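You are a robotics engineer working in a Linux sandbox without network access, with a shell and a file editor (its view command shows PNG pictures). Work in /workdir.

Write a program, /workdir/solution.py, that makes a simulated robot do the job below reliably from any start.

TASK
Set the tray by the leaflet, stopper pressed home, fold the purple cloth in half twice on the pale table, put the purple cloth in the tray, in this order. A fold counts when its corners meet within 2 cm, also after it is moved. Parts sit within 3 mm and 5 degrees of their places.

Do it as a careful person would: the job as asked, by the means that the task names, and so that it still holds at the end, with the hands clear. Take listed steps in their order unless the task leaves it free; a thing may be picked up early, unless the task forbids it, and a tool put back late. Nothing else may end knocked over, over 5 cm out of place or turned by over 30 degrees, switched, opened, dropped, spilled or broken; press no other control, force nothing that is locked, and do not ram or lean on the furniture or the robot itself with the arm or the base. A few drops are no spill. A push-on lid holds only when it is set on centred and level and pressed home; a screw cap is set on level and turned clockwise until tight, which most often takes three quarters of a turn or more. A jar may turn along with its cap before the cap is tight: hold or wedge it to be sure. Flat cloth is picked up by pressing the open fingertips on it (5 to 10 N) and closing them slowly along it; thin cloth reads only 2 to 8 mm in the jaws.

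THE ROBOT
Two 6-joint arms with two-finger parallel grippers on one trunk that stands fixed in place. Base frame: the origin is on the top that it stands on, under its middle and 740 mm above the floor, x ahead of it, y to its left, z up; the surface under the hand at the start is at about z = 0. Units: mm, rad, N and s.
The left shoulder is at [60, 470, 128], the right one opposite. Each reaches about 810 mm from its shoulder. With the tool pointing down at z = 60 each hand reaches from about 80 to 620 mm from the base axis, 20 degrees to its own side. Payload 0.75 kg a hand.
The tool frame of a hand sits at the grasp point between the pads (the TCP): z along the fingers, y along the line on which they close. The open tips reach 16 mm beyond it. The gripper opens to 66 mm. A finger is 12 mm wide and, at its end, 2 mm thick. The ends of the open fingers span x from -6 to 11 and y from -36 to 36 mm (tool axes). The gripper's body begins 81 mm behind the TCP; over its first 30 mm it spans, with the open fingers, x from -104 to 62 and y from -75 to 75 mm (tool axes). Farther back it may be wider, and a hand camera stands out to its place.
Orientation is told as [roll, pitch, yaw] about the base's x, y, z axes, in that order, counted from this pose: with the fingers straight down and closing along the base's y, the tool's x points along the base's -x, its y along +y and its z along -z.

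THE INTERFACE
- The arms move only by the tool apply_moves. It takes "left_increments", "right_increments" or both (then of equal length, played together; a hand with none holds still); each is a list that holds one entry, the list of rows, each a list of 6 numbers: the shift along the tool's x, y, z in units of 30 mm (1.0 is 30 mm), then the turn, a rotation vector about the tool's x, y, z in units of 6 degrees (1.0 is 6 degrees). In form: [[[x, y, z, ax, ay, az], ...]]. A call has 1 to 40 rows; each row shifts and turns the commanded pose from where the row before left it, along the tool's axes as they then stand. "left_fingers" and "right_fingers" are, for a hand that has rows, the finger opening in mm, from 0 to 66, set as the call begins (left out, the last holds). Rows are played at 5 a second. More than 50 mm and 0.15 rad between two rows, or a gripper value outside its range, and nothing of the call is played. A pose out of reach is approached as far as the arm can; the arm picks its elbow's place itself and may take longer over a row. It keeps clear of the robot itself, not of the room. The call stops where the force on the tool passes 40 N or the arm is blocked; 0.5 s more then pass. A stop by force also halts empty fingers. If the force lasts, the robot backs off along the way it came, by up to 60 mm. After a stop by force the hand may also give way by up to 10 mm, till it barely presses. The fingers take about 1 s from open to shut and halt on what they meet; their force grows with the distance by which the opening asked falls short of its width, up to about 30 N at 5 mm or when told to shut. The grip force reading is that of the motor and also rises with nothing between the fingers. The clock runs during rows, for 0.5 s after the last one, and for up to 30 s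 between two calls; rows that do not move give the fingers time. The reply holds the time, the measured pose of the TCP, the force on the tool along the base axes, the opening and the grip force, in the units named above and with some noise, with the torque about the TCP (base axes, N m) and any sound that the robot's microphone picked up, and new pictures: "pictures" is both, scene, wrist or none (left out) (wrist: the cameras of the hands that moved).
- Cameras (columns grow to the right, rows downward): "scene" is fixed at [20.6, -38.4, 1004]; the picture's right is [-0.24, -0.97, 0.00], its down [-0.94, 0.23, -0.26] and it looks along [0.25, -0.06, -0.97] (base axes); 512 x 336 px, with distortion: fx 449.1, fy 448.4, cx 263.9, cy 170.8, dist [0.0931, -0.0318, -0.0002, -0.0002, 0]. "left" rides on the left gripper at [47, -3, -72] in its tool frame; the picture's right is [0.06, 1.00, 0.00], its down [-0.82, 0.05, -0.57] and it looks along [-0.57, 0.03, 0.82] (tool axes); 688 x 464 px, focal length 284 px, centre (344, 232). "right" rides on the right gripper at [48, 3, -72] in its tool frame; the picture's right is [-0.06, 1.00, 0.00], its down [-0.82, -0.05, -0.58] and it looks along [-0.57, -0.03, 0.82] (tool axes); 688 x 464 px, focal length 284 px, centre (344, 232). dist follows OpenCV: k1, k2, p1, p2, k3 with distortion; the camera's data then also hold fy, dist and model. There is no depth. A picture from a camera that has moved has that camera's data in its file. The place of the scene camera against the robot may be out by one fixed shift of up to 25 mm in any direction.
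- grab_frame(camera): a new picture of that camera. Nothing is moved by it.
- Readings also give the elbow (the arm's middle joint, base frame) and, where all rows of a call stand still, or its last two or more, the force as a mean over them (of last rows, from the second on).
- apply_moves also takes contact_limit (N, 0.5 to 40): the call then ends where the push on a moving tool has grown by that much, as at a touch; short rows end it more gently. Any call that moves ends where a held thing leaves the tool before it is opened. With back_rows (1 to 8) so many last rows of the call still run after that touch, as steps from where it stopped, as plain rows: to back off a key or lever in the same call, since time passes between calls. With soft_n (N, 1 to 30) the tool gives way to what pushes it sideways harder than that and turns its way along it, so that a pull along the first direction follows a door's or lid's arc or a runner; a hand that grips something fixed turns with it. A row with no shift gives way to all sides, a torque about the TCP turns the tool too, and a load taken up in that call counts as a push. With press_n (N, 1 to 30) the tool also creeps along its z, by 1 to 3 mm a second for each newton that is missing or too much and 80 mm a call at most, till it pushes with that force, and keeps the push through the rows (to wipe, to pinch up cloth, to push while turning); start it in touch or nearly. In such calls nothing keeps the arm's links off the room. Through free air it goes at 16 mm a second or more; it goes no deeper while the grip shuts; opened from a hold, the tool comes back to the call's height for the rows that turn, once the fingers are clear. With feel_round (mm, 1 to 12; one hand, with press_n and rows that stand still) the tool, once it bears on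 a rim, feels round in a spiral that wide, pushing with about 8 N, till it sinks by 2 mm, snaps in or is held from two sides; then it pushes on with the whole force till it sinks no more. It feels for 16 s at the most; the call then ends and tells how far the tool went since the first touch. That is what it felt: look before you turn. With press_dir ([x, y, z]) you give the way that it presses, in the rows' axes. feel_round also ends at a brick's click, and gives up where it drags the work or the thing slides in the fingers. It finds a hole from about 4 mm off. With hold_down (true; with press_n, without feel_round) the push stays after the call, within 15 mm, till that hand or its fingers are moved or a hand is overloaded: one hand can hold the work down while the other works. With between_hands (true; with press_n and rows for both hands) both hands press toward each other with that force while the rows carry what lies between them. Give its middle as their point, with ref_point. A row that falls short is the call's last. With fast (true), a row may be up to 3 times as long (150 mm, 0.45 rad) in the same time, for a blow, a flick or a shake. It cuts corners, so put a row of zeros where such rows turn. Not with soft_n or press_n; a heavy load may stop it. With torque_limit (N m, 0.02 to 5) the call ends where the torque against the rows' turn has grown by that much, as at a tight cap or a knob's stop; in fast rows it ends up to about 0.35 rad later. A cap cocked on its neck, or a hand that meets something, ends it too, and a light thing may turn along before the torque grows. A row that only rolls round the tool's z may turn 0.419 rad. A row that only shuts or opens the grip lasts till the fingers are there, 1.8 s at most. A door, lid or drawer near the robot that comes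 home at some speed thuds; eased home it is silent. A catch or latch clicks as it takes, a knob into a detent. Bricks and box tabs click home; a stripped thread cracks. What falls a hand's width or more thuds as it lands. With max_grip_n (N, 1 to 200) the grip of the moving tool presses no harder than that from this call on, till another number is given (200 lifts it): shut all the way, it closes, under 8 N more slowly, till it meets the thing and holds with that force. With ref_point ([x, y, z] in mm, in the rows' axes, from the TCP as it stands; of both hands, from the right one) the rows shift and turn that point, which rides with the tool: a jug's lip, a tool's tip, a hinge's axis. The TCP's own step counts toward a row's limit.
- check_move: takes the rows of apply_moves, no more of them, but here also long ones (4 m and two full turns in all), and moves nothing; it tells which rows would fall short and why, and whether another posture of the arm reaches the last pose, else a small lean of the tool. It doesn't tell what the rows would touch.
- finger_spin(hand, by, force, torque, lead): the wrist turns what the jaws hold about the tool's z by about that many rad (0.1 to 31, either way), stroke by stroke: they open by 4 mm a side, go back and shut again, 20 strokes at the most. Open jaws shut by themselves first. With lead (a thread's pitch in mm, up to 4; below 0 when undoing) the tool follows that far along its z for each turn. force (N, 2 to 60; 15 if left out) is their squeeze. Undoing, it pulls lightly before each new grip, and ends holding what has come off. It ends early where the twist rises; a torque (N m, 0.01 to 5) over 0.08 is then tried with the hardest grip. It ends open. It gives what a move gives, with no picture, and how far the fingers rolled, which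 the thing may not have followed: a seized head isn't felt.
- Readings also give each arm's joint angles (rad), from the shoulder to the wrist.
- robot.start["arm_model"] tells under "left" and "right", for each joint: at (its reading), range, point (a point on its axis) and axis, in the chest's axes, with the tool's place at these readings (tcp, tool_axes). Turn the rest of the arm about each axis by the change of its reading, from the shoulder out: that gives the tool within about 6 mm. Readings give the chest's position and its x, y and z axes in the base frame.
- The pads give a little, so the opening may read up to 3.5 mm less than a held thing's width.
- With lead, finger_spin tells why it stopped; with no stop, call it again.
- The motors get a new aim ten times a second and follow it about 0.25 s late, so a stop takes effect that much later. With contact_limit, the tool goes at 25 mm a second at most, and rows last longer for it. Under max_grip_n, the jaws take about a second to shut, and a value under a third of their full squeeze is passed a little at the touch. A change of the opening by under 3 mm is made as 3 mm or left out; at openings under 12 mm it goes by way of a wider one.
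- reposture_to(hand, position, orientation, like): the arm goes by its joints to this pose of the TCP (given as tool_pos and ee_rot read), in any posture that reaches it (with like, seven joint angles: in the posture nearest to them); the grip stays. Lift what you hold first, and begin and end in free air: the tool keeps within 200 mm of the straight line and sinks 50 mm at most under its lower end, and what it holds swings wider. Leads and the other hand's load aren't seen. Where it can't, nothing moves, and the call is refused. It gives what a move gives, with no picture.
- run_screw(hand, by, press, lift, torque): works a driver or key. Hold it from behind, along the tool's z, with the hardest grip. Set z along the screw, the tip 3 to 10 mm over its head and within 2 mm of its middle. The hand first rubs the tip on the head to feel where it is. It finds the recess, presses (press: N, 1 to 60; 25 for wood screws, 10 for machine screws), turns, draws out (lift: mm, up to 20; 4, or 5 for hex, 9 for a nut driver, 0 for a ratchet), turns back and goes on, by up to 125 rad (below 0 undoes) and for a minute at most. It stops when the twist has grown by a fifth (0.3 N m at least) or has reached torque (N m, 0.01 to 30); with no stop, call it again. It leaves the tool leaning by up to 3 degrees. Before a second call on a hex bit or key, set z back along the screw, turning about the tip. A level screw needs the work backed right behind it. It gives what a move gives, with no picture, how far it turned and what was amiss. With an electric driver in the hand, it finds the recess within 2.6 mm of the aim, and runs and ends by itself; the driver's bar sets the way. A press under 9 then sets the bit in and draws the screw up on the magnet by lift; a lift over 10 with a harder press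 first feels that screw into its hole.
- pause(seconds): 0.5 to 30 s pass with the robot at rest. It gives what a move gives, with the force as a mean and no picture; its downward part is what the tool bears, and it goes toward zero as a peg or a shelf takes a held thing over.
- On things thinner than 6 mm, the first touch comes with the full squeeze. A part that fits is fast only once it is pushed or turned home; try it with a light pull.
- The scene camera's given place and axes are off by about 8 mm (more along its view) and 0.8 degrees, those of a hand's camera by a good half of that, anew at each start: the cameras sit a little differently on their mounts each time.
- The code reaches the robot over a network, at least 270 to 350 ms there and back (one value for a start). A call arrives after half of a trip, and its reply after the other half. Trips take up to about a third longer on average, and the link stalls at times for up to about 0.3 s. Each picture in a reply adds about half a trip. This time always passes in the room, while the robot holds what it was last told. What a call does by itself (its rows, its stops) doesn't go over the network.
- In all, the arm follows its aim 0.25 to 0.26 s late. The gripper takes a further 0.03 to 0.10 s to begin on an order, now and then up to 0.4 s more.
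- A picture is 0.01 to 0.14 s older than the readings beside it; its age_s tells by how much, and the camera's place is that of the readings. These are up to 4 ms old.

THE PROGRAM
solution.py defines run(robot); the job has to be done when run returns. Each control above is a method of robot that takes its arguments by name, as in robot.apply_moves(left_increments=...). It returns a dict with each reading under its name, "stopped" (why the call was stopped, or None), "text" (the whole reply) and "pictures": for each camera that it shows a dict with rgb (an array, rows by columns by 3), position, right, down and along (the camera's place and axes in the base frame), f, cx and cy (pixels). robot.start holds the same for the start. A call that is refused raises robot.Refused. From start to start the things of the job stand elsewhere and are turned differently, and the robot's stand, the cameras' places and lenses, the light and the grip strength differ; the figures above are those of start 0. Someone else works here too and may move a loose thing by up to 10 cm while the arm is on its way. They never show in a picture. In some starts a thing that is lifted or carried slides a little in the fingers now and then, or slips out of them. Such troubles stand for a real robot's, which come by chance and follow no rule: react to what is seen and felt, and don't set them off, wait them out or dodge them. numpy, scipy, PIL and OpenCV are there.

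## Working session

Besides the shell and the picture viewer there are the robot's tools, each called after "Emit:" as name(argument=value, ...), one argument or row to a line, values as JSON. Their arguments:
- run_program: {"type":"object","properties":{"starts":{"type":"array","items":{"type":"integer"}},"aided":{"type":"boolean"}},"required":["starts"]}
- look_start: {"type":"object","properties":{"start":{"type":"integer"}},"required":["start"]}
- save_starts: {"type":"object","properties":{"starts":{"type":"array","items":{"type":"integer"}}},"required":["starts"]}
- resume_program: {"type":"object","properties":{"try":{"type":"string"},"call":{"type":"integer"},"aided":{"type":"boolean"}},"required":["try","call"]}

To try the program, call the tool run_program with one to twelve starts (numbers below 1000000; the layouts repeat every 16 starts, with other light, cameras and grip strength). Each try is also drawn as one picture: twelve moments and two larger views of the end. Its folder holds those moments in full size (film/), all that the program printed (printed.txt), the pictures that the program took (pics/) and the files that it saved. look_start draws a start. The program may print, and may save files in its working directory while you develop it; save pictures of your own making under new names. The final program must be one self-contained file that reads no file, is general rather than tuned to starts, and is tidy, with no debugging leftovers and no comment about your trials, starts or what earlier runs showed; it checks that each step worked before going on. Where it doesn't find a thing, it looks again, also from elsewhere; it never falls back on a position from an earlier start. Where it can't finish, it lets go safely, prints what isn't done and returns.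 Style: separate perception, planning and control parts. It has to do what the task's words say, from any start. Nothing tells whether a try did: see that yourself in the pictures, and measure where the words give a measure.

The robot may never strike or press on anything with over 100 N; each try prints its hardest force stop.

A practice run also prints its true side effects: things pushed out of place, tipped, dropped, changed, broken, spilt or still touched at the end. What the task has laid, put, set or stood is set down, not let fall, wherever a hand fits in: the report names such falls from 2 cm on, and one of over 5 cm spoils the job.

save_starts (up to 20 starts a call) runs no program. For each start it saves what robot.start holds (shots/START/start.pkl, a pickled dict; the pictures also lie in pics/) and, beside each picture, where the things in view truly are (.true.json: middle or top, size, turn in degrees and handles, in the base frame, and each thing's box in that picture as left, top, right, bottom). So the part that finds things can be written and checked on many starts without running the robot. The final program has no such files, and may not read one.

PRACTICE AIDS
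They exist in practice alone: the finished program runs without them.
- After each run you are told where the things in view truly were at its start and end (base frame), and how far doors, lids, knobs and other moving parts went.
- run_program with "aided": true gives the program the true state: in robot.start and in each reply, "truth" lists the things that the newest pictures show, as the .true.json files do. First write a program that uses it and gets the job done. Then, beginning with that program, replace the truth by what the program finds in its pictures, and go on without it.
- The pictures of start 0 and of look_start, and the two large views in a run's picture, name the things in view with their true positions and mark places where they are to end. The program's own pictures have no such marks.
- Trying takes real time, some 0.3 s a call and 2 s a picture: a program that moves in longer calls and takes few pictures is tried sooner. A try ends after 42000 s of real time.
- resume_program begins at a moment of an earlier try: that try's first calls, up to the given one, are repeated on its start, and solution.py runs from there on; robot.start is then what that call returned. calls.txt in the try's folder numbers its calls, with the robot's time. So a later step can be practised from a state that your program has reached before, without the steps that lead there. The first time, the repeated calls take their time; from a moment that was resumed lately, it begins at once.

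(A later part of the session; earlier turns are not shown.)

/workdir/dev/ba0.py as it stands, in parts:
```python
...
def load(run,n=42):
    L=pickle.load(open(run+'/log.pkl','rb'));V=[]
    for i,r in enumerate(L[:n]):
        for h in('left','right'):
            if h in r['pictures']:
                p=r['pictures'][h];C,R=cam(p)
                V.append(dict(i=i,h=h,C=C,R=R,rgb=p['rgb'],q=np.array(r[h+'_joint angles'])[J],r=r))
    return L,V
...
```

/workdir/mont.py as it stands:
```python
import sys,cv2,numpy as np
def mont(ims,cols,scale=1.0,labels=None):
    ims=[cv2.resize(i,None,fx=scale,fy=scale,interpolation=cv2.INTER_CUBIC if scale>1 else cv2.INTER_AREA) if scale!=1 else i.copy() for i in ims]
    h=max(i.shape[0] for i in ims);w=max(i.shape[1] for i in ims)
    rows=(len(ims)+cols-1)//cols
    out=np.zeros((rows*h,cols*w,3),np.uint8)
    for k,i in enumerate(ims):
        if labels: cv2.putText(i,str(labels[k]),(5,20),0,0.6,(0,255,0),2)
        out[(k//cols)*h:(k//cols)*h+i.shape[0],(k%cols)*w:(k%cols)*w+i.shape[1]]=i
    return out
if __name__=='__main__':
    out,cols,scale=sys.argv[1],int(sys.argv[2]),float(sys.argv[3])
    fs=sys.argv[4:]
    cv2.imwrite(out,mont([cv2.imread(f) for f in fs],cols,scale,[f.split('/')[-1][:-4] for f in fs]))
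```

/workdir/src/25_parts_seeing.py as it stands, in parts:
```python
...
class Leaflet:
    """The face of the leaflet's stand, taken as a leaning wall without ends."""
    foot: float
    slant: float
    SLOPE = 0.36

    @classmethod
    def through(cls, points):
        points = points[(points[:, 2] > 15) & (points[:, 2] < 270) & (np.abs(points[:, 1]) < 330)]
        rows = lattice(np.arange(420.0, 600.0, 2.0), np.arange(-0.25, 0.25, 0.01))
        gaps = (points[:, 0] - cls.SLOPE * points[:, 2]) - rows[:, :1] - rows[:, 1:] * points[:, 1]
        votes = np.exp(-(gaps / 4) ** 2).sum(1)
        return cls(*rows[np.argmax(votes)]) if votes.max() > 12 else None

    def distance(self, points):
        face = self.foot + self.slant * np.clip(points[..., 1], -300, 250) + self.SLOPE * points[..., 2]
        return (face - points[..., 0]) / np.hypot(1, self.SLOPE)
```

```bash
cd /workdir && cat src/60_control.py src/85_dev.py src/86_common.py
```

```text
# =============================================================================
# Control: the two arms
# =============================================================================

class Arm:
    """One arm: its calibration, its latest readings and the pose it is commanded to."""

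    def __init__(self, name, start):
        self.name = name
        self.chain = Chain(start["arm_model"][name], np.array(start["chest position"]))
        self.offsets = np.zeros(6)
        self.read(start)
        picture = start["pictures"][name]
        axes = Rotation.from_matrix(np.c_[picture["right"], picture["down"], picture["along"]])
        self.nominal_mount = self.pose.inverse() @ Pose(np.array(picture["position"], float),
                                                        axes.as_matrix())
        self.mount = self.nominal_mount
        self.drag = np.zeros(6)
        self.command = self.command_for(self.q, self.drag)
        self.goal = self.pose

    def read(self, reply):
        axes = Rotation.from_euler("xyz", reply[self.name + "_ee_rot"]).as_matrix() @ TOOL_DOWN
        q = self.chain.inverse(Pose(np.array(reply[self.name + "_tool_pos"], float), axes))
        told = np.array(reply[self.name + "_joint angles"])[Chain.JOINTS]
        self.q = q if q is not None and np.abs(q - told).max() < 0.02 else told
        self.opening = reply[self.name + "_opening"]
        self.grip = reply[self.name + "_finger_force"]
        self.force = np.array(reply.get(self.name + "_mean force",
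                                        reply[self.name + "_wrist_force"]))

    @property
    def pose(self):
        return self.chain.forward(self.q + self.offsets)

    def joints_for(self, pose):
        q = self.chain.inverse(pose)
        return None if q is None else q - self.offsets

    def margin(self, pose):
        """How far a pose is from the arm's limits and from swinging the elbow back, in rad."""
        q = self.joints_for(pose)
        if q is None:
            return -1.0
        elbow = self.chain.links(q)[2][2] - self.chain.shoulder
        outside = elbow[1] * np.sign(self.chain.shoulder[1])
        return min(self.chain.margin(q), (70 - outside) / 300, (elbow[0] + 170) / 300)

    def bearing(self, point):
        """The heading from the shoulder to a point."""
        return heading(np.asarray(point)[:2] - self.chain.shoulder[:2])

    def lag(self, q):
        """How far the joints trail their command: by the arm's weight, and by friction."""
        _, axes, points = self.chain.links(q)
        outward = np.cross(axes[1], UP)
        upper, fore = (points[2] - points[1]) @ outward, (points[4] - points[2]) @ outward
        load = (2.2 * upper + 1.3 * fore) / 1000
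        return (np.array([0, -22 * load, -0.02 * fore, 0, 0, 0]) / 1000,
                np.array([2.3, 8.7 + 11 * abs(load), 7.5, 2.5, 3.3, 3.5]) / 1000)

    def command_for(self, q, drag):
        sag, friction = self.lag(q)
        return q + sag + drag * friction

    def commands_for(self, poses):
        """Joint commands along a path, each leading by the friction that it has to overcome."""
        commands, drag, last = [], self.drag.copy(), self.q.copy()
        for pose in poses:
            q = self.joints_for(pose)
            if self.margin(pose) < 0.015:
                raise Unfinished(f"the {self.name} hand cannot reach {np.round(pose.p)}")
            moves = np.abs(q - last) > 0.0007
            drag[moves], last[moves] = np.sign(q - last)[moves], q[moves]
            commands.append(self.command_for(q, drag))
        return commands

    def rows_for(self, commands):
        rows, last = [], self.chain.forward(self.command)
        for command in commands:
            pose = self.chain.forward(command)
            step = last.inverse() @ pose
            rows.append([*map(float, step.p / 30), *map(float, turn_vector(step.R) / np.radians(6))])
            last = pose
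        return rows

    def rebase(self, before, played):
        """After a free move, works out from the readings where in its dead band each joint is."""
        if played:
            change = played[-1] - played[max(len(played) - 3, 0)] if len(played) > 2 else 0 * before
            moved = self.q - before
            sliding = (np.abs(moved) > 0.0015) & (change * moved >= 0)
            sag, friction = self.lag(self.q)
            lag = (played[-1] - self.q - sag) / friction
            self.drag = np.where(sliding, np.sign(moved), np.clip(lag, -1, 1))
        else:
            self.drag = np.zeros(6)
        self.command = self.command_for(self.q, self.drag)

    def view(self, picture, q=None):
        q = self.q if q is None else q
        tool = self.chain.forward(q + self.offsets)
        centre = np.array([picture["cx"], picture["cy"]]) - 0.5
        return View(self.name, picture["rgb"], picture["f"], centre, tool @ self.mount, tool, q,
                    self.opening)


class Rig:
    """Moves the arms along paths of true tool poses and takes their pictures."""

    MAX_ROWS = 40

    def __init__(self, robot):
        self.robot = robot
        self.arms = {hand: Arm(hand, robot.start) for hand in HANDS}
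        self.reply = robot.start

    def _between(self, arm, a, b, share):
        """A pose on the straight line from a to b; the hand turns the way its wrist allows."""
        roll = 0.0
        qa, qb = arm.joints_for(a), arm.joints_for(b)
        if qa is not None and qb is not None:
            roll = (qb - qa)[5] * arm.chain.signs[5] - (qb - qa)[0] * arm.chain.signs[0]
        swing = turn_vector(b.R @ turn(-roll * UP) @ a.R.T)
        pose = Pose(a.p + share * (b.p - a.p), turn(share * swing) @ a.R @ turn(share * roll * UP))
        return pose, abs(roll) + np.linalg.norm(swing)

    def _sample(self, paths, step):
        """Cuts the hands' paths into rows that are played together."""
        poses = {hand: [] for hand in paths}
        last = {hand: self.arms[hand].pose for hand in paths}
        for k in range(max(map(len, paths.values()))):
            goals = {hand: path[min(k, len(path) - 1)] for hand, path in paths.items()}
            count = int(np.ceil(max(
                max(dist(last[hand].p, goal.p) / step,
                    self._between(self.arms[hand], last[hand], goal, 1)[1] / 0.125, 0.1)
                for hand, goal in goals.items())))
            for hand, goal in goals.items():
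                poses[hand] += [self._between(self.arms[hand], last[hand], goal, (i + 1) / count)[0]
                                for i in range(count)]
            last = goals
        return poses

    def _within_row_limits(self, commands):
        """Splits the rows that the allowance for friction has made too long."""
        result = {hand: [self.arms[hand].command] for hand in commands}
        for row in zip(*commands.values()):
            parts = 1
            for hand, command in zip(commands, row):
                chain = self.arms[hand].chain
                step = chain.forward(result[hand][-1]).inverse() @ chain.forward(command)
                size = max(np.linalg.norm(step.p) / 48, np.linalg.norm(turn_vector(step.R)) / 0.145)
                parts = max(parts, int(np.ceil(size)))
            for hand, command in zip(commands, row):
                result[hand] += list(np.linspace(result[hand][-1], command, parts + 1)[1:])
        return {hand: list_[1:] for hand, list_ in result.items()}

    def _send(self, rows, fingers=None, **options):
        for hand in rows:
            options[hand + "_increments"] = [rows[hand]]
            if fingers and hand in fingers:
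                options[hand + "_fingers"] = float(fingers[hand])
        self.reply = self.robot.apply_moves(**options)
        for arm in self.arms.values():
            arm.read(self.reply)
        return self.reply["stopped"] or ("out of reach" if "out of reach" in self.reply["text"]
                                         else None)

    def move(self, paths, step=35.0, rest=1, touching=False, fingers=None, **options):
        """Plays a path (a pose or a list of poses) per hand. Returns why it stopped, or None."""
        paths = {hand: path if isinstance(path, list) else [path] for hand, path in paths.items()}
        commands = {hand: self.arms[hand].commands_for(poses)
                    for hand, poses in self._sample(paths, step).items()}
        commands = {hand: list_ + list_[-1:] * rest
                    for hand, list_ in self._within_row_limits(commands).items()}
        for first in range(0, len(next(iter(commands.values()))), self.MAX_ROWS):
            part = {hand: list_[first:first + self.MAX_ROWS] for hand, list_ in commands.items()}
            before = {hand: self.arms[hand].q for hand in part}
            stop = self._send({hand: self.arms[hand].rows_for(part[hand]) for hand in part},
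                              fingers, **options)
            for hand in part:
                arm = self.arms[hand]
                arm.goal, arm.command = paths[hand][-1], part[hand][-1]
                if stop or not touching:
                    arm.rebase(before[hand], None if stop else part[hand][:len(part[hand]) - rest])
            if stop:
                return stop
        return None

    def settle(self, goals, tolerance=0.8, tries=4):
        """Nudges the hands until they are where they should be."""
        for _ in range(tries):
            off = {hand: goal for hand, goal in goals.items()
                   if dist(self.arms[hand].pose.p, goal.p) > tolerance}
            if not off or self.move(off):
                return

    def fingers(self, openings, rows=3, **options):
        return self._send({hand: [[0.0] * 6] * rows for hand in openings}, openings, **options)

    def look(self, hand):
        return self.arms[hand].view(self.robot.grab_frame(camera=hand)["pictures"][hand])


import pickle, os, time
DEV = dict(n=0, views=[], log=[])
def keep(view, tag=""):
    DEV["n"] += 1
    name = f"d{DEV['n']:03d}_{tag}_{view.hand}"
    cv2.imwrite(name + ".png", view.rgb[:, :, ::-1])
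    d = {k: getattr(view, k) for k in ("hand", "f", "centre", "q", "opening")}; d["camera"] = (view.camera.p, view.camera.R); d["tool"] = (view.tool.p, view.tool.R)
    d["name"] = name; d["truth"] = DEV.get("truth"); d["clock"] = DEV.get("clock")
    DEV["views"].append(d)
    pickle.dump(DEV["views"], open("views.pkl", "wb"))
    return view
class Spy:
    def __init__(s, robot): s.r = robot; s.start = robot.start; s.Refused = robot.Refused; s.note(robot.start); s.n = 0
    def note(s, r):
        if r.get("truth"): DEV["truth"] = {**(DEV.get("truth") or {}), **{t["name"]: t for t in r["truth"]}}
        if "clock" in r: DEV["clock"] = r["clock"]
    def __getattr__(s, k):
        f = getattr(s.r, k)
        def g(*a, **kw):
            r = f(*a, **kw); s.note(r); DEV["log"].append((k, kw, {a_: b for a_, b in r.items() if a_ not in ("pictures", "text")})); s.n += 1; DEV["calls"] = s.n
            if r.get("stopped") or "out of reach" in r["text"]: print("  [stop]", s.n, r.get("stopped"), [l for l in r["text"].split("\n") if "out of reach" in l])
            for l in r["text"].split("\n"):
                if "sound" in l or "heard" in l: print("  [snd]", s.n, l)
            return r
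        return g
np.set_printoptions(precision=1, suppress=True, linewidth=200)
def say(*a): print(f"[{DEV.get('calls')} t={DEV.get('clock')}]", *a, flush=True)


def dump(): pickle.dump(DEV["log"], open("log.pkl", "wb"))
def save_cal(rig, name): pickle.dump({h: (a.offsets, a.mount.p, a.mount.R, a.nominal_mount.p, a.nominal_mount.R) for h, a in rig.arms.items()}, open(name, "wb"))
def load_cal(rig, name):
    for h, (o, p, R, p0, R0) in pickle.load(open(name, "rb")).items(): rig.arms[h].offsets, rig.arms[h].mount = o, Pose(p, R)
def scene(rig, tag=""):
    DEV["n"] += 1
    cv2.imwrite(f"d{DEV['n']:03d}_{tag}_scene.png", rig.robot.grab_frame(camera="scene")["pictures"]["scene"]["rgb"][:, :, ::-1])
def corners(): return np.array(DEV["truth"]["purple cloth"]["own_corners"])
def cl(): t = DEV["truth"]["purple cloth"]; return f"corners {np.array(t['own_corners']).astype(int).tolist()} open {t['lies_open']} top {t['top_z']}"


def resumed(robot, cal):
    real = robot.start
    robot.start = pickle.load(open("/workdir/shots/0/start.pkl", "rb"))
    rig = Rig(robot); load_cal(rig, f"/workdir/runs/{cal}/cal.pkl")
    rig.reply = real if "left_tool_pos" in real else robot.pause(seconds=0.5)
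    for a in rig.arms.values(): a.read(rig.reply); a.rebase(None, None); a.goal = a.pose
    return rig
SURVEY = [  # x, y toward own side, z, yaw toward own side, lean, lean heading
    (340, 170, 190, -0.3, 0.45, -0.4), (240, 150, 250, -0.7, 0.25, -0.7), (170, 190, 240, 0.1, 0.0, 0.0),
    (300, 265, 240, -0.3, 0.3, -0.2), (290, 350, 230, -1.5, 0.0, 0.0), (400, 330, 190, -1.0, 0.3, -1.4),
    (340, 290, 240, 0.5, 0.15, -2.2), (320, 170, 160, 0.4, 0.45, -0.1)]
def calibrate(rig):
    views = []
    for x, y, z, yaw, lean, tw in SURVEY:
        g = {h: Pose(np.array([x, s * y - 30., z]), hand_axes(s * yaw, lean, s * tw)) for h, s in zip(HANDS, (1, -1))}
        rig.move(g, pictures="wrist")
        views += [keep(rig.arms[h].view(rig.reply["pictures"][h]), "survey") for h in HANDS]
    cal = Calibration(views, {h: a.chain for h, a in rig.arms.items()}, {h: a.nominal_mount for h, a in rig.arms.items()})
    print(cal.solve(), len(cal.points), len(cal.view_of), cal.doubt[:, 3:5].max(0) * 1000)
    sc = np.array([57.3] * 6 + [1] * 3 + [57.3] * 3)
    for h, a in rig.arms.items(): a.offsets, a.mount = cal.result(h)
    save_cal(rig, "cal.pkl")
def pinch(rig, spec, opening=35, z=60, depth=-2.5, slow=False, pics=False):
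    """spec: hand -> (xy, yaw)"""
    P = lambda zz: {h: tips(xy, zz, reach(rig.arms[h], xy, 60, yaw).R) for h, (xy, yaw) in spec.items()}
    rig.move(P(z + 20), fingers={h: opening for h in spec})
    rig.move(P(25)); rig.settle(P(25), 1.5, 1)
    rig.move(P(depth), step=10, rest=2, touching=True)
    say("down", [(tipof(rig.arms[h]), rig.arms[h].force) for h in spec])
    if pics: [keep(rig.look(h), "down") for h in spec]
    rig.fingers({h: 0 for h in spec}, rows=2)
    say("shut", [(tipof(rig.arms[h]), rig.arms[h].opening, rig.arms[h].grip) for h in spec])
    if pics: [keep(rig.look(h), "shut") for h in spec]
def let_go(rig, hands, opening=30, up=70):
    rig.fingers({h: opening for h in hands})
    rig.move({h: rig.arms[h].pose.shifted([0, 0, up]) for h in hands})
def look_down(rig, hands=HANDS, at_x=170):
    vs = []
    for h in hands:
        s = 1 if h == "left" else -1
        rig.move({h: Pose(np.array([at_x + 30, 60. * s, 270]), hand_axes(-0.2 * s))}, fingers={h: 66}, rest=3); vs.append(keep(rig.look(h)))
        rig.move({h: Pose(np.array([260, 230. * s, 230]), hand_axes(-1.2 * s))}); vs.append(keep(rig.look(h)))
    topview(vs); say(cl())
def topview(views, z=2.0, box=(40, 540, -330, 330)):
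    xs, ys = np.arange(box[1], box[0], -1.0), np.arange(box[3], box[2], -1.0)
    P = np.stack([*np.meshgrid(xs, ys, indexing="ij"), np.full((len(xs), len(ys)), z)], -1)
    out = np.zeros(P.shape, np.uint8); best = np.zeros(P.shape[:2])
    for v in views:
        uv = v.project(P).astype(np.float32)
        im = cv2.remap(v.rgb, uv[..., 0], uv[..., 1], cv2.INTER_LINEAR)
        ok = cv2.remap(v.clear.astype(np.uint8), uv[..., 0], uv[..., 1], cv2.INTER_NEAREST) > 0
        w = ok * (v.camera.p[2] / np.linalg.norm(P - v.camera.p, axis=-1))
        out[w > best] = im[w > best]; best = np.maximum(best, w)
    out = out[:, :, ::-1].copy()
    if DEV.get("truth"):
        for k, c in enumerate(corners()): cv2.putText(out, str(k), (int(box[3] - c[1]) - 4, int(box[1] - c[0]) + 4), 0, .45, (0, 255, 0), 1)
    for x in range(100, 600, 100): cv2.putText(out, str(x), (0, box[1] - x + 4), 0, .35, (0, 255, 255), 1)
    for y in range(-300, 400, 100): cv2.putText(out, str(y), (box[3] - y - 12, 10), 0, .35, (0, 255, 255), 1)
    DEV["n"] += 1; cv2.imwrite(f"d{DEV['n']:03d}_top.png", out)
def tips(xy, z, R): return Pose(at(xy, z) - R @ TIPS, R)
def tipof(a): return a.pose.apply(TIPS)
def reach(a, xy, z, yaw):
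    for lean in np.arange(0, 1.4, 0.05):
        p = tips(xy, z, hand_axes(yaw, lean, a.bearing(xy)))
        if a.margin(p) > 0.1: return p
    raise Unfinished("reach %s %s" % (xy, z))
def show_top(top, tag="top", marks=(), box=(40, 560, -420, 330)):
    im = top.rgb[:, :, ::-1].copy()
    for p in (top.outline - top.CORNER).astype(int): im[p[0], p[1]] = (0, 255, 255)
    x0, x1, y0, y1 = box
    im = np.ascontiguousarray(im[x0:x1, int(y0 - top.CORNER[1]):int(y1 - top.CORNER[1])][::-1, ::-1])
    px = lambda c: (int(y1 - 1 - c[1]), int(x1 - 1 - c[0]))
    if DEV.get("truth") and "purple cloth" in DEV["truth"]:
        for k, c in enumerate(corners()):
            cv2.circle(im, px(c), 2, (0, 255, 0), -1); cv2.putText(im, f"{k}", px(c + [3, -3, 0]), 0, .45, (0, 255, 0), 1)
    for m in marks: cv2.drawMarker(im, px(m), (0, 0, 255), cv2.MARKER_TILTED_CROSS, 8)
    for x in range(100, 600, 100): cv2.putText(im, str(x), (0, x1 - x + 4), 0, .35, (0, 255, 255), 1)
    for y in range(-400, 400, 100): cv2.putText(im, str(y), (y1 - y - 12, 10), 0, .35, (0, 255, 255), 1)
    DEV["n"] += 1; cv2.imwrite(f"d{DEV['n']:03d}_{tag}.png", im)

def overview(rig, tag="top", yc=0):
    vs = []
    for h in HANDS:
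        s = 1 if h == "left" else -1; o = HANDS[s > 0]
        rig.move({h: Pose(np.array([230, yc + 50. * s, 260]), hand_axes(-0.1 * s, 0.2, -1.2 * s)), o: Pose(np.array([260, -300. * s, 230]), hand_axes(1.2 * s))}, fingers={h: 66, o: 66}, rest=2); vs.append(keep(rig.look(h)))
        rig.move({h: Pose(np.array([350, yc + 50. * s, 230]), hand_axes(-0.1 * s, 0.35, -1.0 * s))}, rest=2); vs.append(keep(rig.look(h)))
    top = TopView(vs); show_top(top, tag); say(cl(), "area", top.cloth.sum()); return top
def overview(rig, tag="top", yc=0):
    rig.move({h: Pose(np.array([260, yc + 150. * s, 250]), hand_axes(-np.pi / 2 * s, 0.05)) for h, s in zip(HANDS, (1, -1))}, fingers={h: 66 for h in HANDS}, rest=2)
    top = TopView([keep(rig.look(h)) for h in HANDS]); show_top(top, tag); say(cl(), "area", top.cloth.sum()); return top
def pinch2(rig, spec, opening=26, depth=-1.5, rows=2):
    P = lambda zz: {h: tips(xy, zz, R) for h, (xy, R) in spec.items()}
    rig.move(P(70), fingers={h: opening for h in spec})
    rig.move(P(22)); rig.settle(P(22), 1.0, 2)
    rig.move(P(depth), step=10, rest=2, touching=True)
    say("down", [(tipof(rig.arms[h]) - at(spec[h][0], 0), rig.arms[h].force[2]) for h in spec])
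    rig.fingers({h: 0 for h in spec}, rows=rows)
    say("shut", [(rig.arms[h].opening, rig.arms[h].grip) for h in spec])
def fold_path(a, b, Ra, Rb, end_z, n=8):
    L = dist(a, b); sw = turn_vector(Rb @ Ra.T); out = []
    for t in np.linspace(0, 1, n + 1)[1:]:
        z = L / 2 * (0.55 * (1 - abs(2 * t - 1)) + 0.33 * np.sin(np.pi * t)) + end_z * t
        out.append(tips(a + t * (b - a), z, turn(sw * t) @ Ra))
    return out

def overview(rig, tag="top", yc=0, xc=280):
    vs = []
    for x in (xc - 70, xc + 60):
        rig.move({h: Pose(np.array([x, yc + 150. * s, 245]), hand_axes(-np.pi / 2 * s, 0.08)) for h, s in zip(HANDS, (1, -1))}, fingers={h: 66 for h in HANDS}, rest=2)
        vs += [keep(rig.look(h)) for h in HANDS]
    top = TopView(vs); show_top(top, tag); say(cl(), "area", top.cloth.sum()); return top
def pinch2(rig, spec, opening=36, rows=2):
    P = lambda zz: {h: tips(xy, zz[h] if isinstance(zz, dict) else zz, R) for h, (xy, R) in spec.items()}
    rig.move(P(70), fingers={h: opening for h in spec})
    rig.move(P(22)); rig.settle(P(22), 1.0, 2)
    depth = {h: -1.5 for h in spec}
    for k in range(3):
        rig.move(P(depth), step=10, rest=2, touching=True)
        z = {h: tipof(rig.arms[h])[2] for h in spec}
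        say("down", [(tipof(rig.arms[h]) - at(spec[h][0], 0), round(rig.arms[h].force[2])) for h in spec])
        if all(z[h] - depth[h] > 2.3 for h in spec): break
        depth = {h: min(depth[h], z[h] - 3.5) for h in spec}
    rig.fingers({h: 0 for h in spec}, rows=rows)
    say("shut", [(rig.arms[h].opening, rig.arms[h].grip) for h in spec])
    if any(rig.arms[h].opening < 0.8 for h in spec): raise Unfinished("missed")
def path(ps): return {h: [p[h] for p in ps] for h in ps[0]}
SIDE = {"left": 1, "right": -1}
def near_tip(top, guess, outward, radius=45):
    pts = top.outline[np.linalg.norm(top.outline - guess, axis=1) < radius]
    r = pts @ unit(outward); return pts[r > r.max() - 1].mean(0)
def pinch_corner(rig, h, guess, outward, yaw, lean=0.0, margin=5, spans=(36, 40, 46, 46), least=0.8, hover=105):
    A = rig.arms[h]; R = hand_axes(yaw, lean)
    for span in spans:
        rig.move({h: tips(guess + (0 if lean > 0.3 else 20) * along(yaw) * (np.dot(along(yaw), outward) > 0) - hover * np.tan(lean) * 0.6 * along(yaw), hover, R)}, fingers={h: 60})
        top = TopView([keep(rig.look(h), "hover")]); guess = near_tip(top, guess, outward); xy = top.pinch_spot(guess, yaw, span, margin)
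        show_top(top, "aim", [guess, xy], box=(max(0, int(guess[0]) - 90), int(guess[0]) + 90, int(guess[1]) - 90, int(guess[1]) + 90))
        P = lambda z: {h: tips(xy, z, R)}
        rig.move(P(22), fingers={h: span}); rig.settle(P(22), 1.0, 2); depth = -1.0
        for k in range(3):
            rig.move(P(depth), step=10, rest=1, touching=True); z = tipof(A)[2]
            if z - depth > 2.0: break
            depth = z - 3.2
        f = A.force[2]; t0 = DEV["clock"]; rig.fingers({h: 0}, rows=2); first = (round(DEV["clock"] - t0, 1), A.opening, A.grip)
        if A.opening > 3 and A.grip < 10: rig.move(P(z + 0.5), rest=4, touching=True, fingers={h: 0}); first += (A.opening, A.grip)
        rig.move(P(10), step=8, rest=2)
        say("pinch", h, span, xy - guess, f"z={z:.1f} f={f:.0f}", first, "up", A.opening, A.grip)
        if A.opening >= least: return guess, xy
        rig.fingers({h: span})
    raise Unfinished("missed")
def release(rig, hands, span=36, press=True):
    if press: rig.move({h: tips(tipof(rig.arms[h]), 0.5, rig.arms[h].pose.R) for h in hands}, step=8, touching=True)
    rig.fingers({h: span for h in hands}, rows=2)
    rig.move({h: rig.arms[h].pose.shifted(-70 * rig.arms[h].pose.R[:, 2]) for h in hands}, step=20)

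def down(rig, spec, span, lag=2.0):
    P = lambda z: {h: tips(xy, z[h] if isinstance(z, dict) else z, R) for h, (xy, R) in spec.items()}
    rig.move(P(70), fingers={h: span for h in spec})
    rig.move(P(25)); rig.settle(P(25), 1.0, 2)
    depth = {h: -1.0 for h in spec}
    for k in range(3):
        rig.move(P(depth), step=10, rest=1, touching=True)
        z = {h: tipof(rig.arms[h])[2] for h in spec}
        if all(z[h] - depth[h] > lag for h in spec): break
        depth = {h: min(depth[h], z[h] - lag - 1.2) for h in spec}
    say("down", [(tipof(rig.arms[h]) - at(spec[h][0], 0), round(rig.arms[h].force[2])) for h in spec])
    return depth
def up(rig, hands, by=70): rig.move({h: rig.arms[h].pose.shifted([0, 0, by]) for h in hands}, step=20)
def slide(rig, spec, shift, span=36, step=10):
    depth = down(rig, spec, span, 1.5)
    rig.move({h: tips(np.add(xy, shift[h]), depth[h], R) for h, (xy, R) in spec.items()}, step=step, touching=True)
    say("slid", [(tipof(rig.arms[h]), rig.arms[h].force) for h in spec]); up(rig, spec)
def grab(rig, spec, span=44, tries=3):
    todo = dict(spec)
    for k in range(tries):
        down(rig, todo, span); t0 = DEV["clock"]
        rig.fingers({h: 0 for h in todo}, rows=2); first = [(rig.arms[h].opening, rig.arms[h].grip) for h in todo]
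        rig.move({h: tips(xy, 10, R) for h, (xy, R) in todo.items()}, step=8, rest=4, fingers={h: 0 for h in todo})
        say("grab", round(DEV["clock"] - t0, 1), first, [(h, rig.arms[h].opening, rig.arms[h].grip) for h in todo])
        todo = {h: s for h, s in todo.items() if rig.arms[h].opening < 0.8}; span += 8
        if not todo: return
    raise Unfinished("missed")
def edge_point(top, origin, direction, inset):
    d = unit(direction); s = np.arange(0, 260, 0.5); inside = top.sample(top.cloth.astype(float), np.asarray(origin) + s[:, None] * d) > .5
    return origin + (s[inside].max() - inset) * d
def middle(top): return np.argwhere(top.cloth).mean(0) + top.CORNER
```

```bash
cd /workdir && sed -i 's/SLOPE = 0.36/SLOPE = 0.555/' src/25_parts_seeing.py; cat dev/lib.py dev/t10.py dev/e15.py dev/e11.py dev/e12.py dev/e13.py dev/wrap.py last.sh
```

```text
import glob, pickle, sys
exec("".join(open(f).read() for f in sorted(glob.glob('/workdir/src/[0-8]*.py'))))
def load_views(run):
    out = []
    for d in pickle.load(open(f'/workdir/runs/{run}/views.pkl', 'rb')):
        v = View(d['hand'], cv2.imread(f"/workdir/runs/{run}/{d['name']}.png")[:, :, ::-1].copy(), d['f'], d['centre'], Pose(*d['camera']), Pose(*d['tool']), d['q'], d['opening'])
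        v.name, v.truth, v.clock = d['name'], d['truth'], d['clock']; out.append(v)
    return out
def circle3(c, r, z, n=40): return np.array([[c[0] + r * np.cos(a), c[1] + r * np.sin(a), z] for a in np.linspace(0, 6.283, n)])
def rect3(t, z, key='centre'):
    a = np.radians(t['yaw']); u, w = along(a) * t['size'][0] / 2, along(a + np.pi / 2) * t['size'][1] / 2; c = np.array(t[key][:2])
    return np.array([at(c + i * u + j * w, z) for i, j in ((1, 1), (1, -1), (-1, -1), (-1, 1), (1, 1))])
def draw(v, curves, S=2, gamma=0.8, colour=(0, 255, 0)):
    im = (255 * (cv2.resize(v.rgb[:, :, ::-1], None, fx=S, fy=S, interpolation=cv2.INTER_CUBIC) / 255.) ** gamma).astype(np.uint8)
    for c in curves:
        p = (v.project(c) + .5) * S - .5
        if len(p) == 1: cv2.circle(im, tuple(np.round(p[0]).astype(int)), 2, colour, -1)
        else: cv2.polylines(im, [np.round(p * 16).astype(np.int32)], False, colour, 1, cv2.LINE_AA, 4)
    return im
def recal(run):
    """views of a run, with poses from a fresh calibration on its survey"""
    st = pickle.load(open("/workdir/shots/0/start.pkl", "rb")); arms = {h: Arm(h, st) for h in HANDS}; vs = load_views(run); f = f"/workdir/runs/{run}/recal.pkl"
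    if not os.path.exists(f):
        sv = [v for v in vs if "survey" in v.name]
        cal = Calibration(sv, {h: a.chain for h, a in arms.items()}, {h: [v.tool.inverse() @ v.camera for v in sv if v.hand == h][0] for h in HANDS}); cal.solve()
        pickle.dump(({h: (cal.result(h)[0], cal.result(h)[1].p, cal.result(h)[1].R) for h in HANDS}, cal.points), open(f, "wb"))
    c, pts = pickle.load(open(f, "rb"))
    for v in vs: v.tool = arms[v.hand].chain.forward(v.q + c[v.hand][0]); v.camera = v.tool @ Pose(*c[v.hand][1:])
    return vs, pts
def crop(v, P, half=45, S=5, curves=(), gamma=0.8):
    im = np.pad(draw(v, curves, S, gamma), ((half * S,) * 2, (half * S,) * 2, (0, 0))); c = np.clip(v.project(P), 0, (687, 463)).astype(int) * S
    return im[c[1]:c[1] + 2 * half * S, c[0]:c[0] + 2 * half * S]
def sheet(ims, cols, name="v/a.png"):
    ims = list(ims) + [0 * ims[0]] * (-len(ims) % cols); cv2.imwrite("/workdir/" + name, np.vstack([np.hstack(ims[i:i + cols]) for i in range(0, len(ims), cols)]))
class Mock:
    """kinematic stand-in: follows rows exactly, shows the start pictures"""
    class Refused(Exception): pass
    def __init__(s, k=0):
        s.start = pickle.load(open(f"/workdir/shots/{k}/start.pkl", "rb")); s.arms = {h: Arm(h, s.start) for h in HANDS}; s.state = dict(s.start, text="", stopped=None)
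        s.cmd = {h: a.chain.forward(a.command) for h, a in s.arms.items()}; s.rows = 0
    def apply_moves(s, **kw):
        for h, a in s.arms.items():
            for r in kw.get(h + "_increments", [[]])[0]:
                r = np.array(r); assert np.linalg.norm(r[:3]) * 30 <= 50 and np.linalg.norm(r[3:]) * np.radians(6) <= .15
                s.cmd[h] = s.cmd[h] @ Pose(r[:3] * 30, turn(r[3:] * np.radians(6))); s.rows += 1
                q = a.chain.inverse(s.cmd[h]); sag, fr = a.lag(q); a.q = np.clip(a.q, q - sag - fr, q - sag + fr)
            p = a.chain.forward(a.q); s.state[h + "_tool_pos"] = p.p; s.state[h + "_ee_rot"] = Rotation.from_matrix(p.R @ TOOL_DOWN).as_euler("xyz")
            s.state[h + "_joint angles"] = np.insert(a.q, 2, 0); s.state[h + "_opening"] = max(2.0, kw.get(h + "_fingers", s.state[h + "_opening"]))
        return dict(s.state)
    def grab_frame(s, camera): return dict(s.state)
    def pause(s, seconds): return dict(s.state)
exec(open('/workdir/dev/lib.py').read())
ims = []; np.set_printoptions(precision=2)
for run in sys.argv[1:]:
    vs, pts = recal(run); T = vs[-1].truth; sv = [v for v in vs if "survey" in v.name]; leaf = Leaflet.through(pts); t = time.time()
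    c = T["leaflet"]; print(run, leaf, c["centre"], c["yaw"])
    for shape, name in ((FLASK, "teal flask"), (STOPPER, "cork stopper"), (BOWL, "dipping bowl")):
        p = find_part(sv, shape, allowed=lambda q: (leaf.distance(q) > 5) & (np.hypot(q[:, 0], q[:, 1]) > 70))
        if p is None: print("  none", name); continue
        near = nearest_views(sv, p.centre); print("  ", shape.name, p.centre - T[name]["centre"], "tilt %.0f/%.0f sup %.2f col %.2f t %.1f" % (np.degrees(p.tilt), T[name]["tilt"], p.support, colour_match(near, p), time.time() - t)); t = time.time()
        for v in nearest_views(vs, p.centre, 2): ims.append(crop(v, p.centre, 50, 3, [q[None] for q in p.frame.apply(shape.edge_points(p.frame.inverse().apply(v.camera.p))[0])]))
    tray = find_slab(sv, (300, 210, 22), (320, -365), 120, np.radians(np.arange(-135, -44, 5))); c = T["compress tray"]; print("   tray", tray.centre - c["centre"][:2], np.degrees(tray.yaw) - c["yaw"], tray.support, time.time() - t); t = time.time()
    b = find_slab(sv, (120, 220, 8), (300, 240), 100, np.radians(np.arange(-180, 0, 6))); c = T["small board"]; print("   board", b.centre - c["centre"][:2], np.degrees(b.yaw) - c["yaw"], b.support, time.time() - t)
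sheet(ims, 6)
def run(robot):
    robot = Spy(robot); rig = Rig(robot); L, Rr = rig.arms["left"], rig.arms["right"]
    calibrate(rig)
    T = DEV["truth"]
    for name in ("teal flask", "dipping bowl", "cork stopper"):
        if name not in T: continue
        p = np.array(T[name]["centre"][:2]); b = L.bearing(p)
        try: rig.move({"left": reach(L, p, 130, b), "right": Pose(np.array([330, -400 + 30 * len(name) - 330, 150]), hand_axes(0.1 * len(name) - 1.1))}, rest=3); keep(rig.look("left"), name[-5:].strip()); keep(rig.look("right"), "tray")
        except Unfinished as e: print(e)
def run(robot):
    robot = Spy(robot); rig = resumed(robot, "005_start11"); L, Rr = rig.arms["left"], rig.arms["right"]
    top = overview(rig); c = middle(top)
    slide(rig, {h: (edge_point(top, c + [0, s * 100], (-1, 0), 8), hand_axes(0)) for h, s in SIDE.items()}, {h: (-35, 8 * s) for h, s in SIDE.items()})
    top = overview(rig); c = middle(top)
    slide(rig, {"left": (edge_point(top, c, (0, 1), 40), hand_axes(-np.pi / 2))}, {"left": (0, 50)}, span=60)
    top = overview(rig, yc=30); c = middle(top)
    slide(rig, {"right": (edge_point(top, c, (0, -1), 15), hand_axes(np.pi / 2))}, {"right": (0, -70)}, span=60)
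    top = overview(rig); c = middle(top)
    # drape fold 1, hands apart in y
    spec = {h: (edge_point(top, c, (0, s), 9), hand_axes(-s * np.pi / 2)) for h, s in SIDE.items()}
    grab(rig, spec)
    def both(dx, z): return {h: tips(xy + [dx, 0], z, R) for h, (xy, R) in spec.items()}
    rig.move(both(0, 185), step=20, rest=3); say(cl()); scene(rig)
    rig.move(path([both(-50, 180), both(-45, 155), both(90, 20), both(105, 8)]), step=15); say(cl()); scene(rig)
    release(rig, HANDS, 44); top = overview(rig)
def run(robot):
    robot = Spy(robot); rig = resumed(robot, "005_start11"); L, Rr = rig.arms["left"], rig.arms["right"]
    top = overview(rig); c = middle(top); d = along(np.radians(-3))
    rig.move({"left": Pose(np.array([200, 150, 220]), hand_axes(-np.pi, 0.25, 0)), "right": Pose(np.array([350, -130, 200]), hand_axes(0, 0.25, np.pi))})
    spec = {"left": (edge_point(top, c, -d, 12), hand_axes(-np.pi - 0.05, 0.25, -0.05)), "right": (edge_point(top, c, d, 12), hand_axes(-0.05, 0.25, np.pi - 0.05))}
    grab(rig, spec, 50)
    for h in HANDS: keep(rig.look(h), "held")
    def both(dy, z): return {h: tips(xy + dy * along(np.radians(87)), z, R) for h, (xy, R) in spec.items()}
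    rig.move(both(0, 190), step=20, rest=3); say(cl(), L.opening, Rr.opening); scene(rig)
    for h in HANDS: keep(rig.look(h), "up")
    rig.move(path([both(60, 185), both(55, 160), both(-80, 20), both(-95, 10)]), step=15); say(cl()); scene(rig)
    release(rig, HANDS, 50)
    rig.move({"left": Pose(np.array([200, 150, 220]), hand_axes(-np.pi, 0.25, 0)), "right": Pose(np.array([350, -160, 200]), hand_axes(0, 0.25, np.pi))})
    top = overview(rig)
def run(robot):
    robot = Spy(robot); rig = resumed(robot, "005_start11"); L, Rr = rig.arms["left"], rig.arms["right"]
    top = overview(rig); c = middle(top); d = along(np.radians(82)); H = "right"
    rig.move({"left": Pose(np.array([250, 260, 240]), hand_axes(-1.2))})
    xy = edge_point(top, c, d, 28); yaw = np.radians(-8)
    grab(rig, {H: (xy, hand_axes(yaw, 0.1, yaw))}, 44)
    keep(rig.look(H), "held")
    rig.move({H: [tips(xy - 30 * d, 70, hand_axes(yaw, 0.15, 1.0)), tips(xy - 80 * d, 175, hand_axes(yaw, 0.25, 1.0))]}, step=20, rest=3); say(cl(), Rr.opening); scene(rig); keep(rig.look(H), "up")
    t = np.array([342., -294]); R = hand_axes(yaw)
    rig.move({H: tips(t - 75 * d, 175, R)}, step=25, rest=4); say(cl(), Rr.opening); scene(rig)
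    rig.move({H: [tips(t - 75 * d, 135, R), tips(t + 30 * d, 35, R), tips(t + 45 * d, 18, R)]}, step=15); say(cl()); scene(rig)
    rig.move({H: tips(t + 45 * d, 11, R)}, step=8, touching=True); rig.fingers({H: 50}); up(rig, [H], 80)
    vs = []
    for x in (300, 380):
        rig.move({H: Pose(np.array([x, -330, 220]), hand_axes(1.4, 0.05))}, fingers={H: 66}); vs.append(keep(rig.look(H)))
    show_top(TopView(vs, 12)); say(cl())
_run = run
def run(robot):
    import traceback
    try: _run(robot)
    except Exception as e:
        open("trace.txt", "w").write(traceback.format_exc()); print("EXC", repr(e), [f.name + ":" + str(f.lineno) for f in traceback.extract_tb(e.__traceback__)][2:])
#!/bin/sh
ls -dt /workdir/runs/*/ | head -1 | sed 's/\/$//'
```

```bash
cd /workdir && ls shots/0 start0/pics runs/027_start1 | head -80; python3 - <<'E'
import glob
fs=[glob.glob(f'/workdir/shots/{k}/*scene*.png') or glob.glob(f'/workdir/shots/{k}/pics/*scene*.png') for k in range(16)]
print(fs[:2])
E
```

```text
runs/027_start1:
cal.pkl
calls.txt
d001_survey_left.png
d002_survey_right.png
d003_survey_left.png
d004_survey_right.png
d005_survey_left.png
d006_survey_right.png
d007_survey_left.png
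d008_survey_right.png
d009_survey_left.png
d010_survey_right.png
d011_survey_left.png
d012_survey_right.png
d013_survey_left.png
d014_survey_right.png
d015_survey_left.png
d016_survey_right.png
d017_flask_left.png
d018_tray_right.png
d019_bowl_left.png
d020_tray_right.png
d021_opper_left.png
d022_tray_right.png
film
film.png
pics
printed.txt
recal.pkl
solution.py
views.pkl

shots/0:
pics
start.pkl

start0/pics:
000_left.json
000_left.png
000_right.json
000_right.png
000_scene.json
000_scene.png
[['/workdir/shots/0/pics/000_scene.png'], ['/workdir/shots/1/pics/000_scene.png']]
```

```bash
cd /workdir && python3 mont.py v/a.png 4 0.9 $(for k in $(seq 0 15); do echo shots/$k/pics/000_scene.png; done); python3 - <<'E'
import pickle, json, numpy as np
for k in range(16):
    T=json.load(open(f'/workdir/shots/{k}/pics/000_scene.true.json'))
    if k==0: print(json.dumps(T)[:2500])
E
```

```text
{"time_s": 0.0, "things": [{"name": "compress tray", "centre": [320.0, -365.0, 11.0], "size": [300.0, 210.0, 22.0], "yaw": -94.0, "tilt": 0, "foot_top_z": [0.0, 22.0], "box": [297, 90, 443, 190]}, {"name": "teal flask", "centre": [435.0, 15.0, 36.0], "size": [36.0, 36.0, 72.0], "yaw": 173.0, "tilt": 0, "foot_top_z": [0.0, 72.0], "box": [192, 114, 208, 136]}, {"name": "dipping bowl", "centre": [394.0, 180.0, 25.0], "size": [58.0, 58.0, 42.0], "yaw": 92.0, "tilt": 12, "foot_top_z": [-3.0, 54.0], "box": [121, 147, 147, 169]}, {"name": "cork stopper", "centre": [317.0, 234.0, 21.0], "size": [25.0, 25.0, 22.0], "yaw": -66.0, "tilt": 0, "foot_top_z": [10.0, 33.0], "box": [109, 188, 122, 200]}, {"name": "purple cloth", "centre": [379.0, -25.0, 21.0], "corners": [[286.0, 13.0, 11.0], [365.0, -100.0, 5.0], [445.0, -55.0, 3.0], [369.0, 97.0, 2.0]], "top_z": 65.0, "own_corners": [[407.0, 13.0, 3.0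], [388.0, -100.0, 1.0], [336.0, 37.0, 21.0], [369.0, 97.0, 2.0]], "lies_open": 0.22, "box": [174, 118, 255, 186]}, {"name": "pale table", "top": [335.0, -60.0, 0.0], "size": [1250.0, 810.0], "yaw": -90.0}, {"name": "tray", "top": [324.0, -320.0, 8.0], "size": [198.0, 198.0], "yaw": -94.0}, {"name": "leaflet", "centre": [593.0, -53.0, 133.0], "size": [420.0, 193.0, 265.0], "yaw": -95.0, "tilt": 0, "foot_top_z": [0.0, 265.0], "box": [92, -3, 304, 103]}, {"name": "small board", "centre": [308.0, 230.0, 10.0], "size": [120.0, 220.0, 20.0], "yaw": -66.0, "tilt": 0, "foot_top_z": [0.0, 20.0], "box": [86, 159, 170, 254]}, {"name": "yellow t-shirt", "centre": [324.0, 445.0, 35.0], "corners": [[231.0, 511.0, 3.0], [295.0, 351.0, 2.0], [412.0, 381.0, 26.0], [353.0, 539.0, 2.0]], "top_z": 122.0, "own_corners": [[263.0, 443.0, 2.0], [320.0, 448.0, 1.0], [357.0, 352.0, 1.0], [280.0, 516.0, 1.0]], "lies_open": 0.19, "neck": [407.0, 431.0, 2.0], "box": [-5, 169, 60, 217]}]}
```

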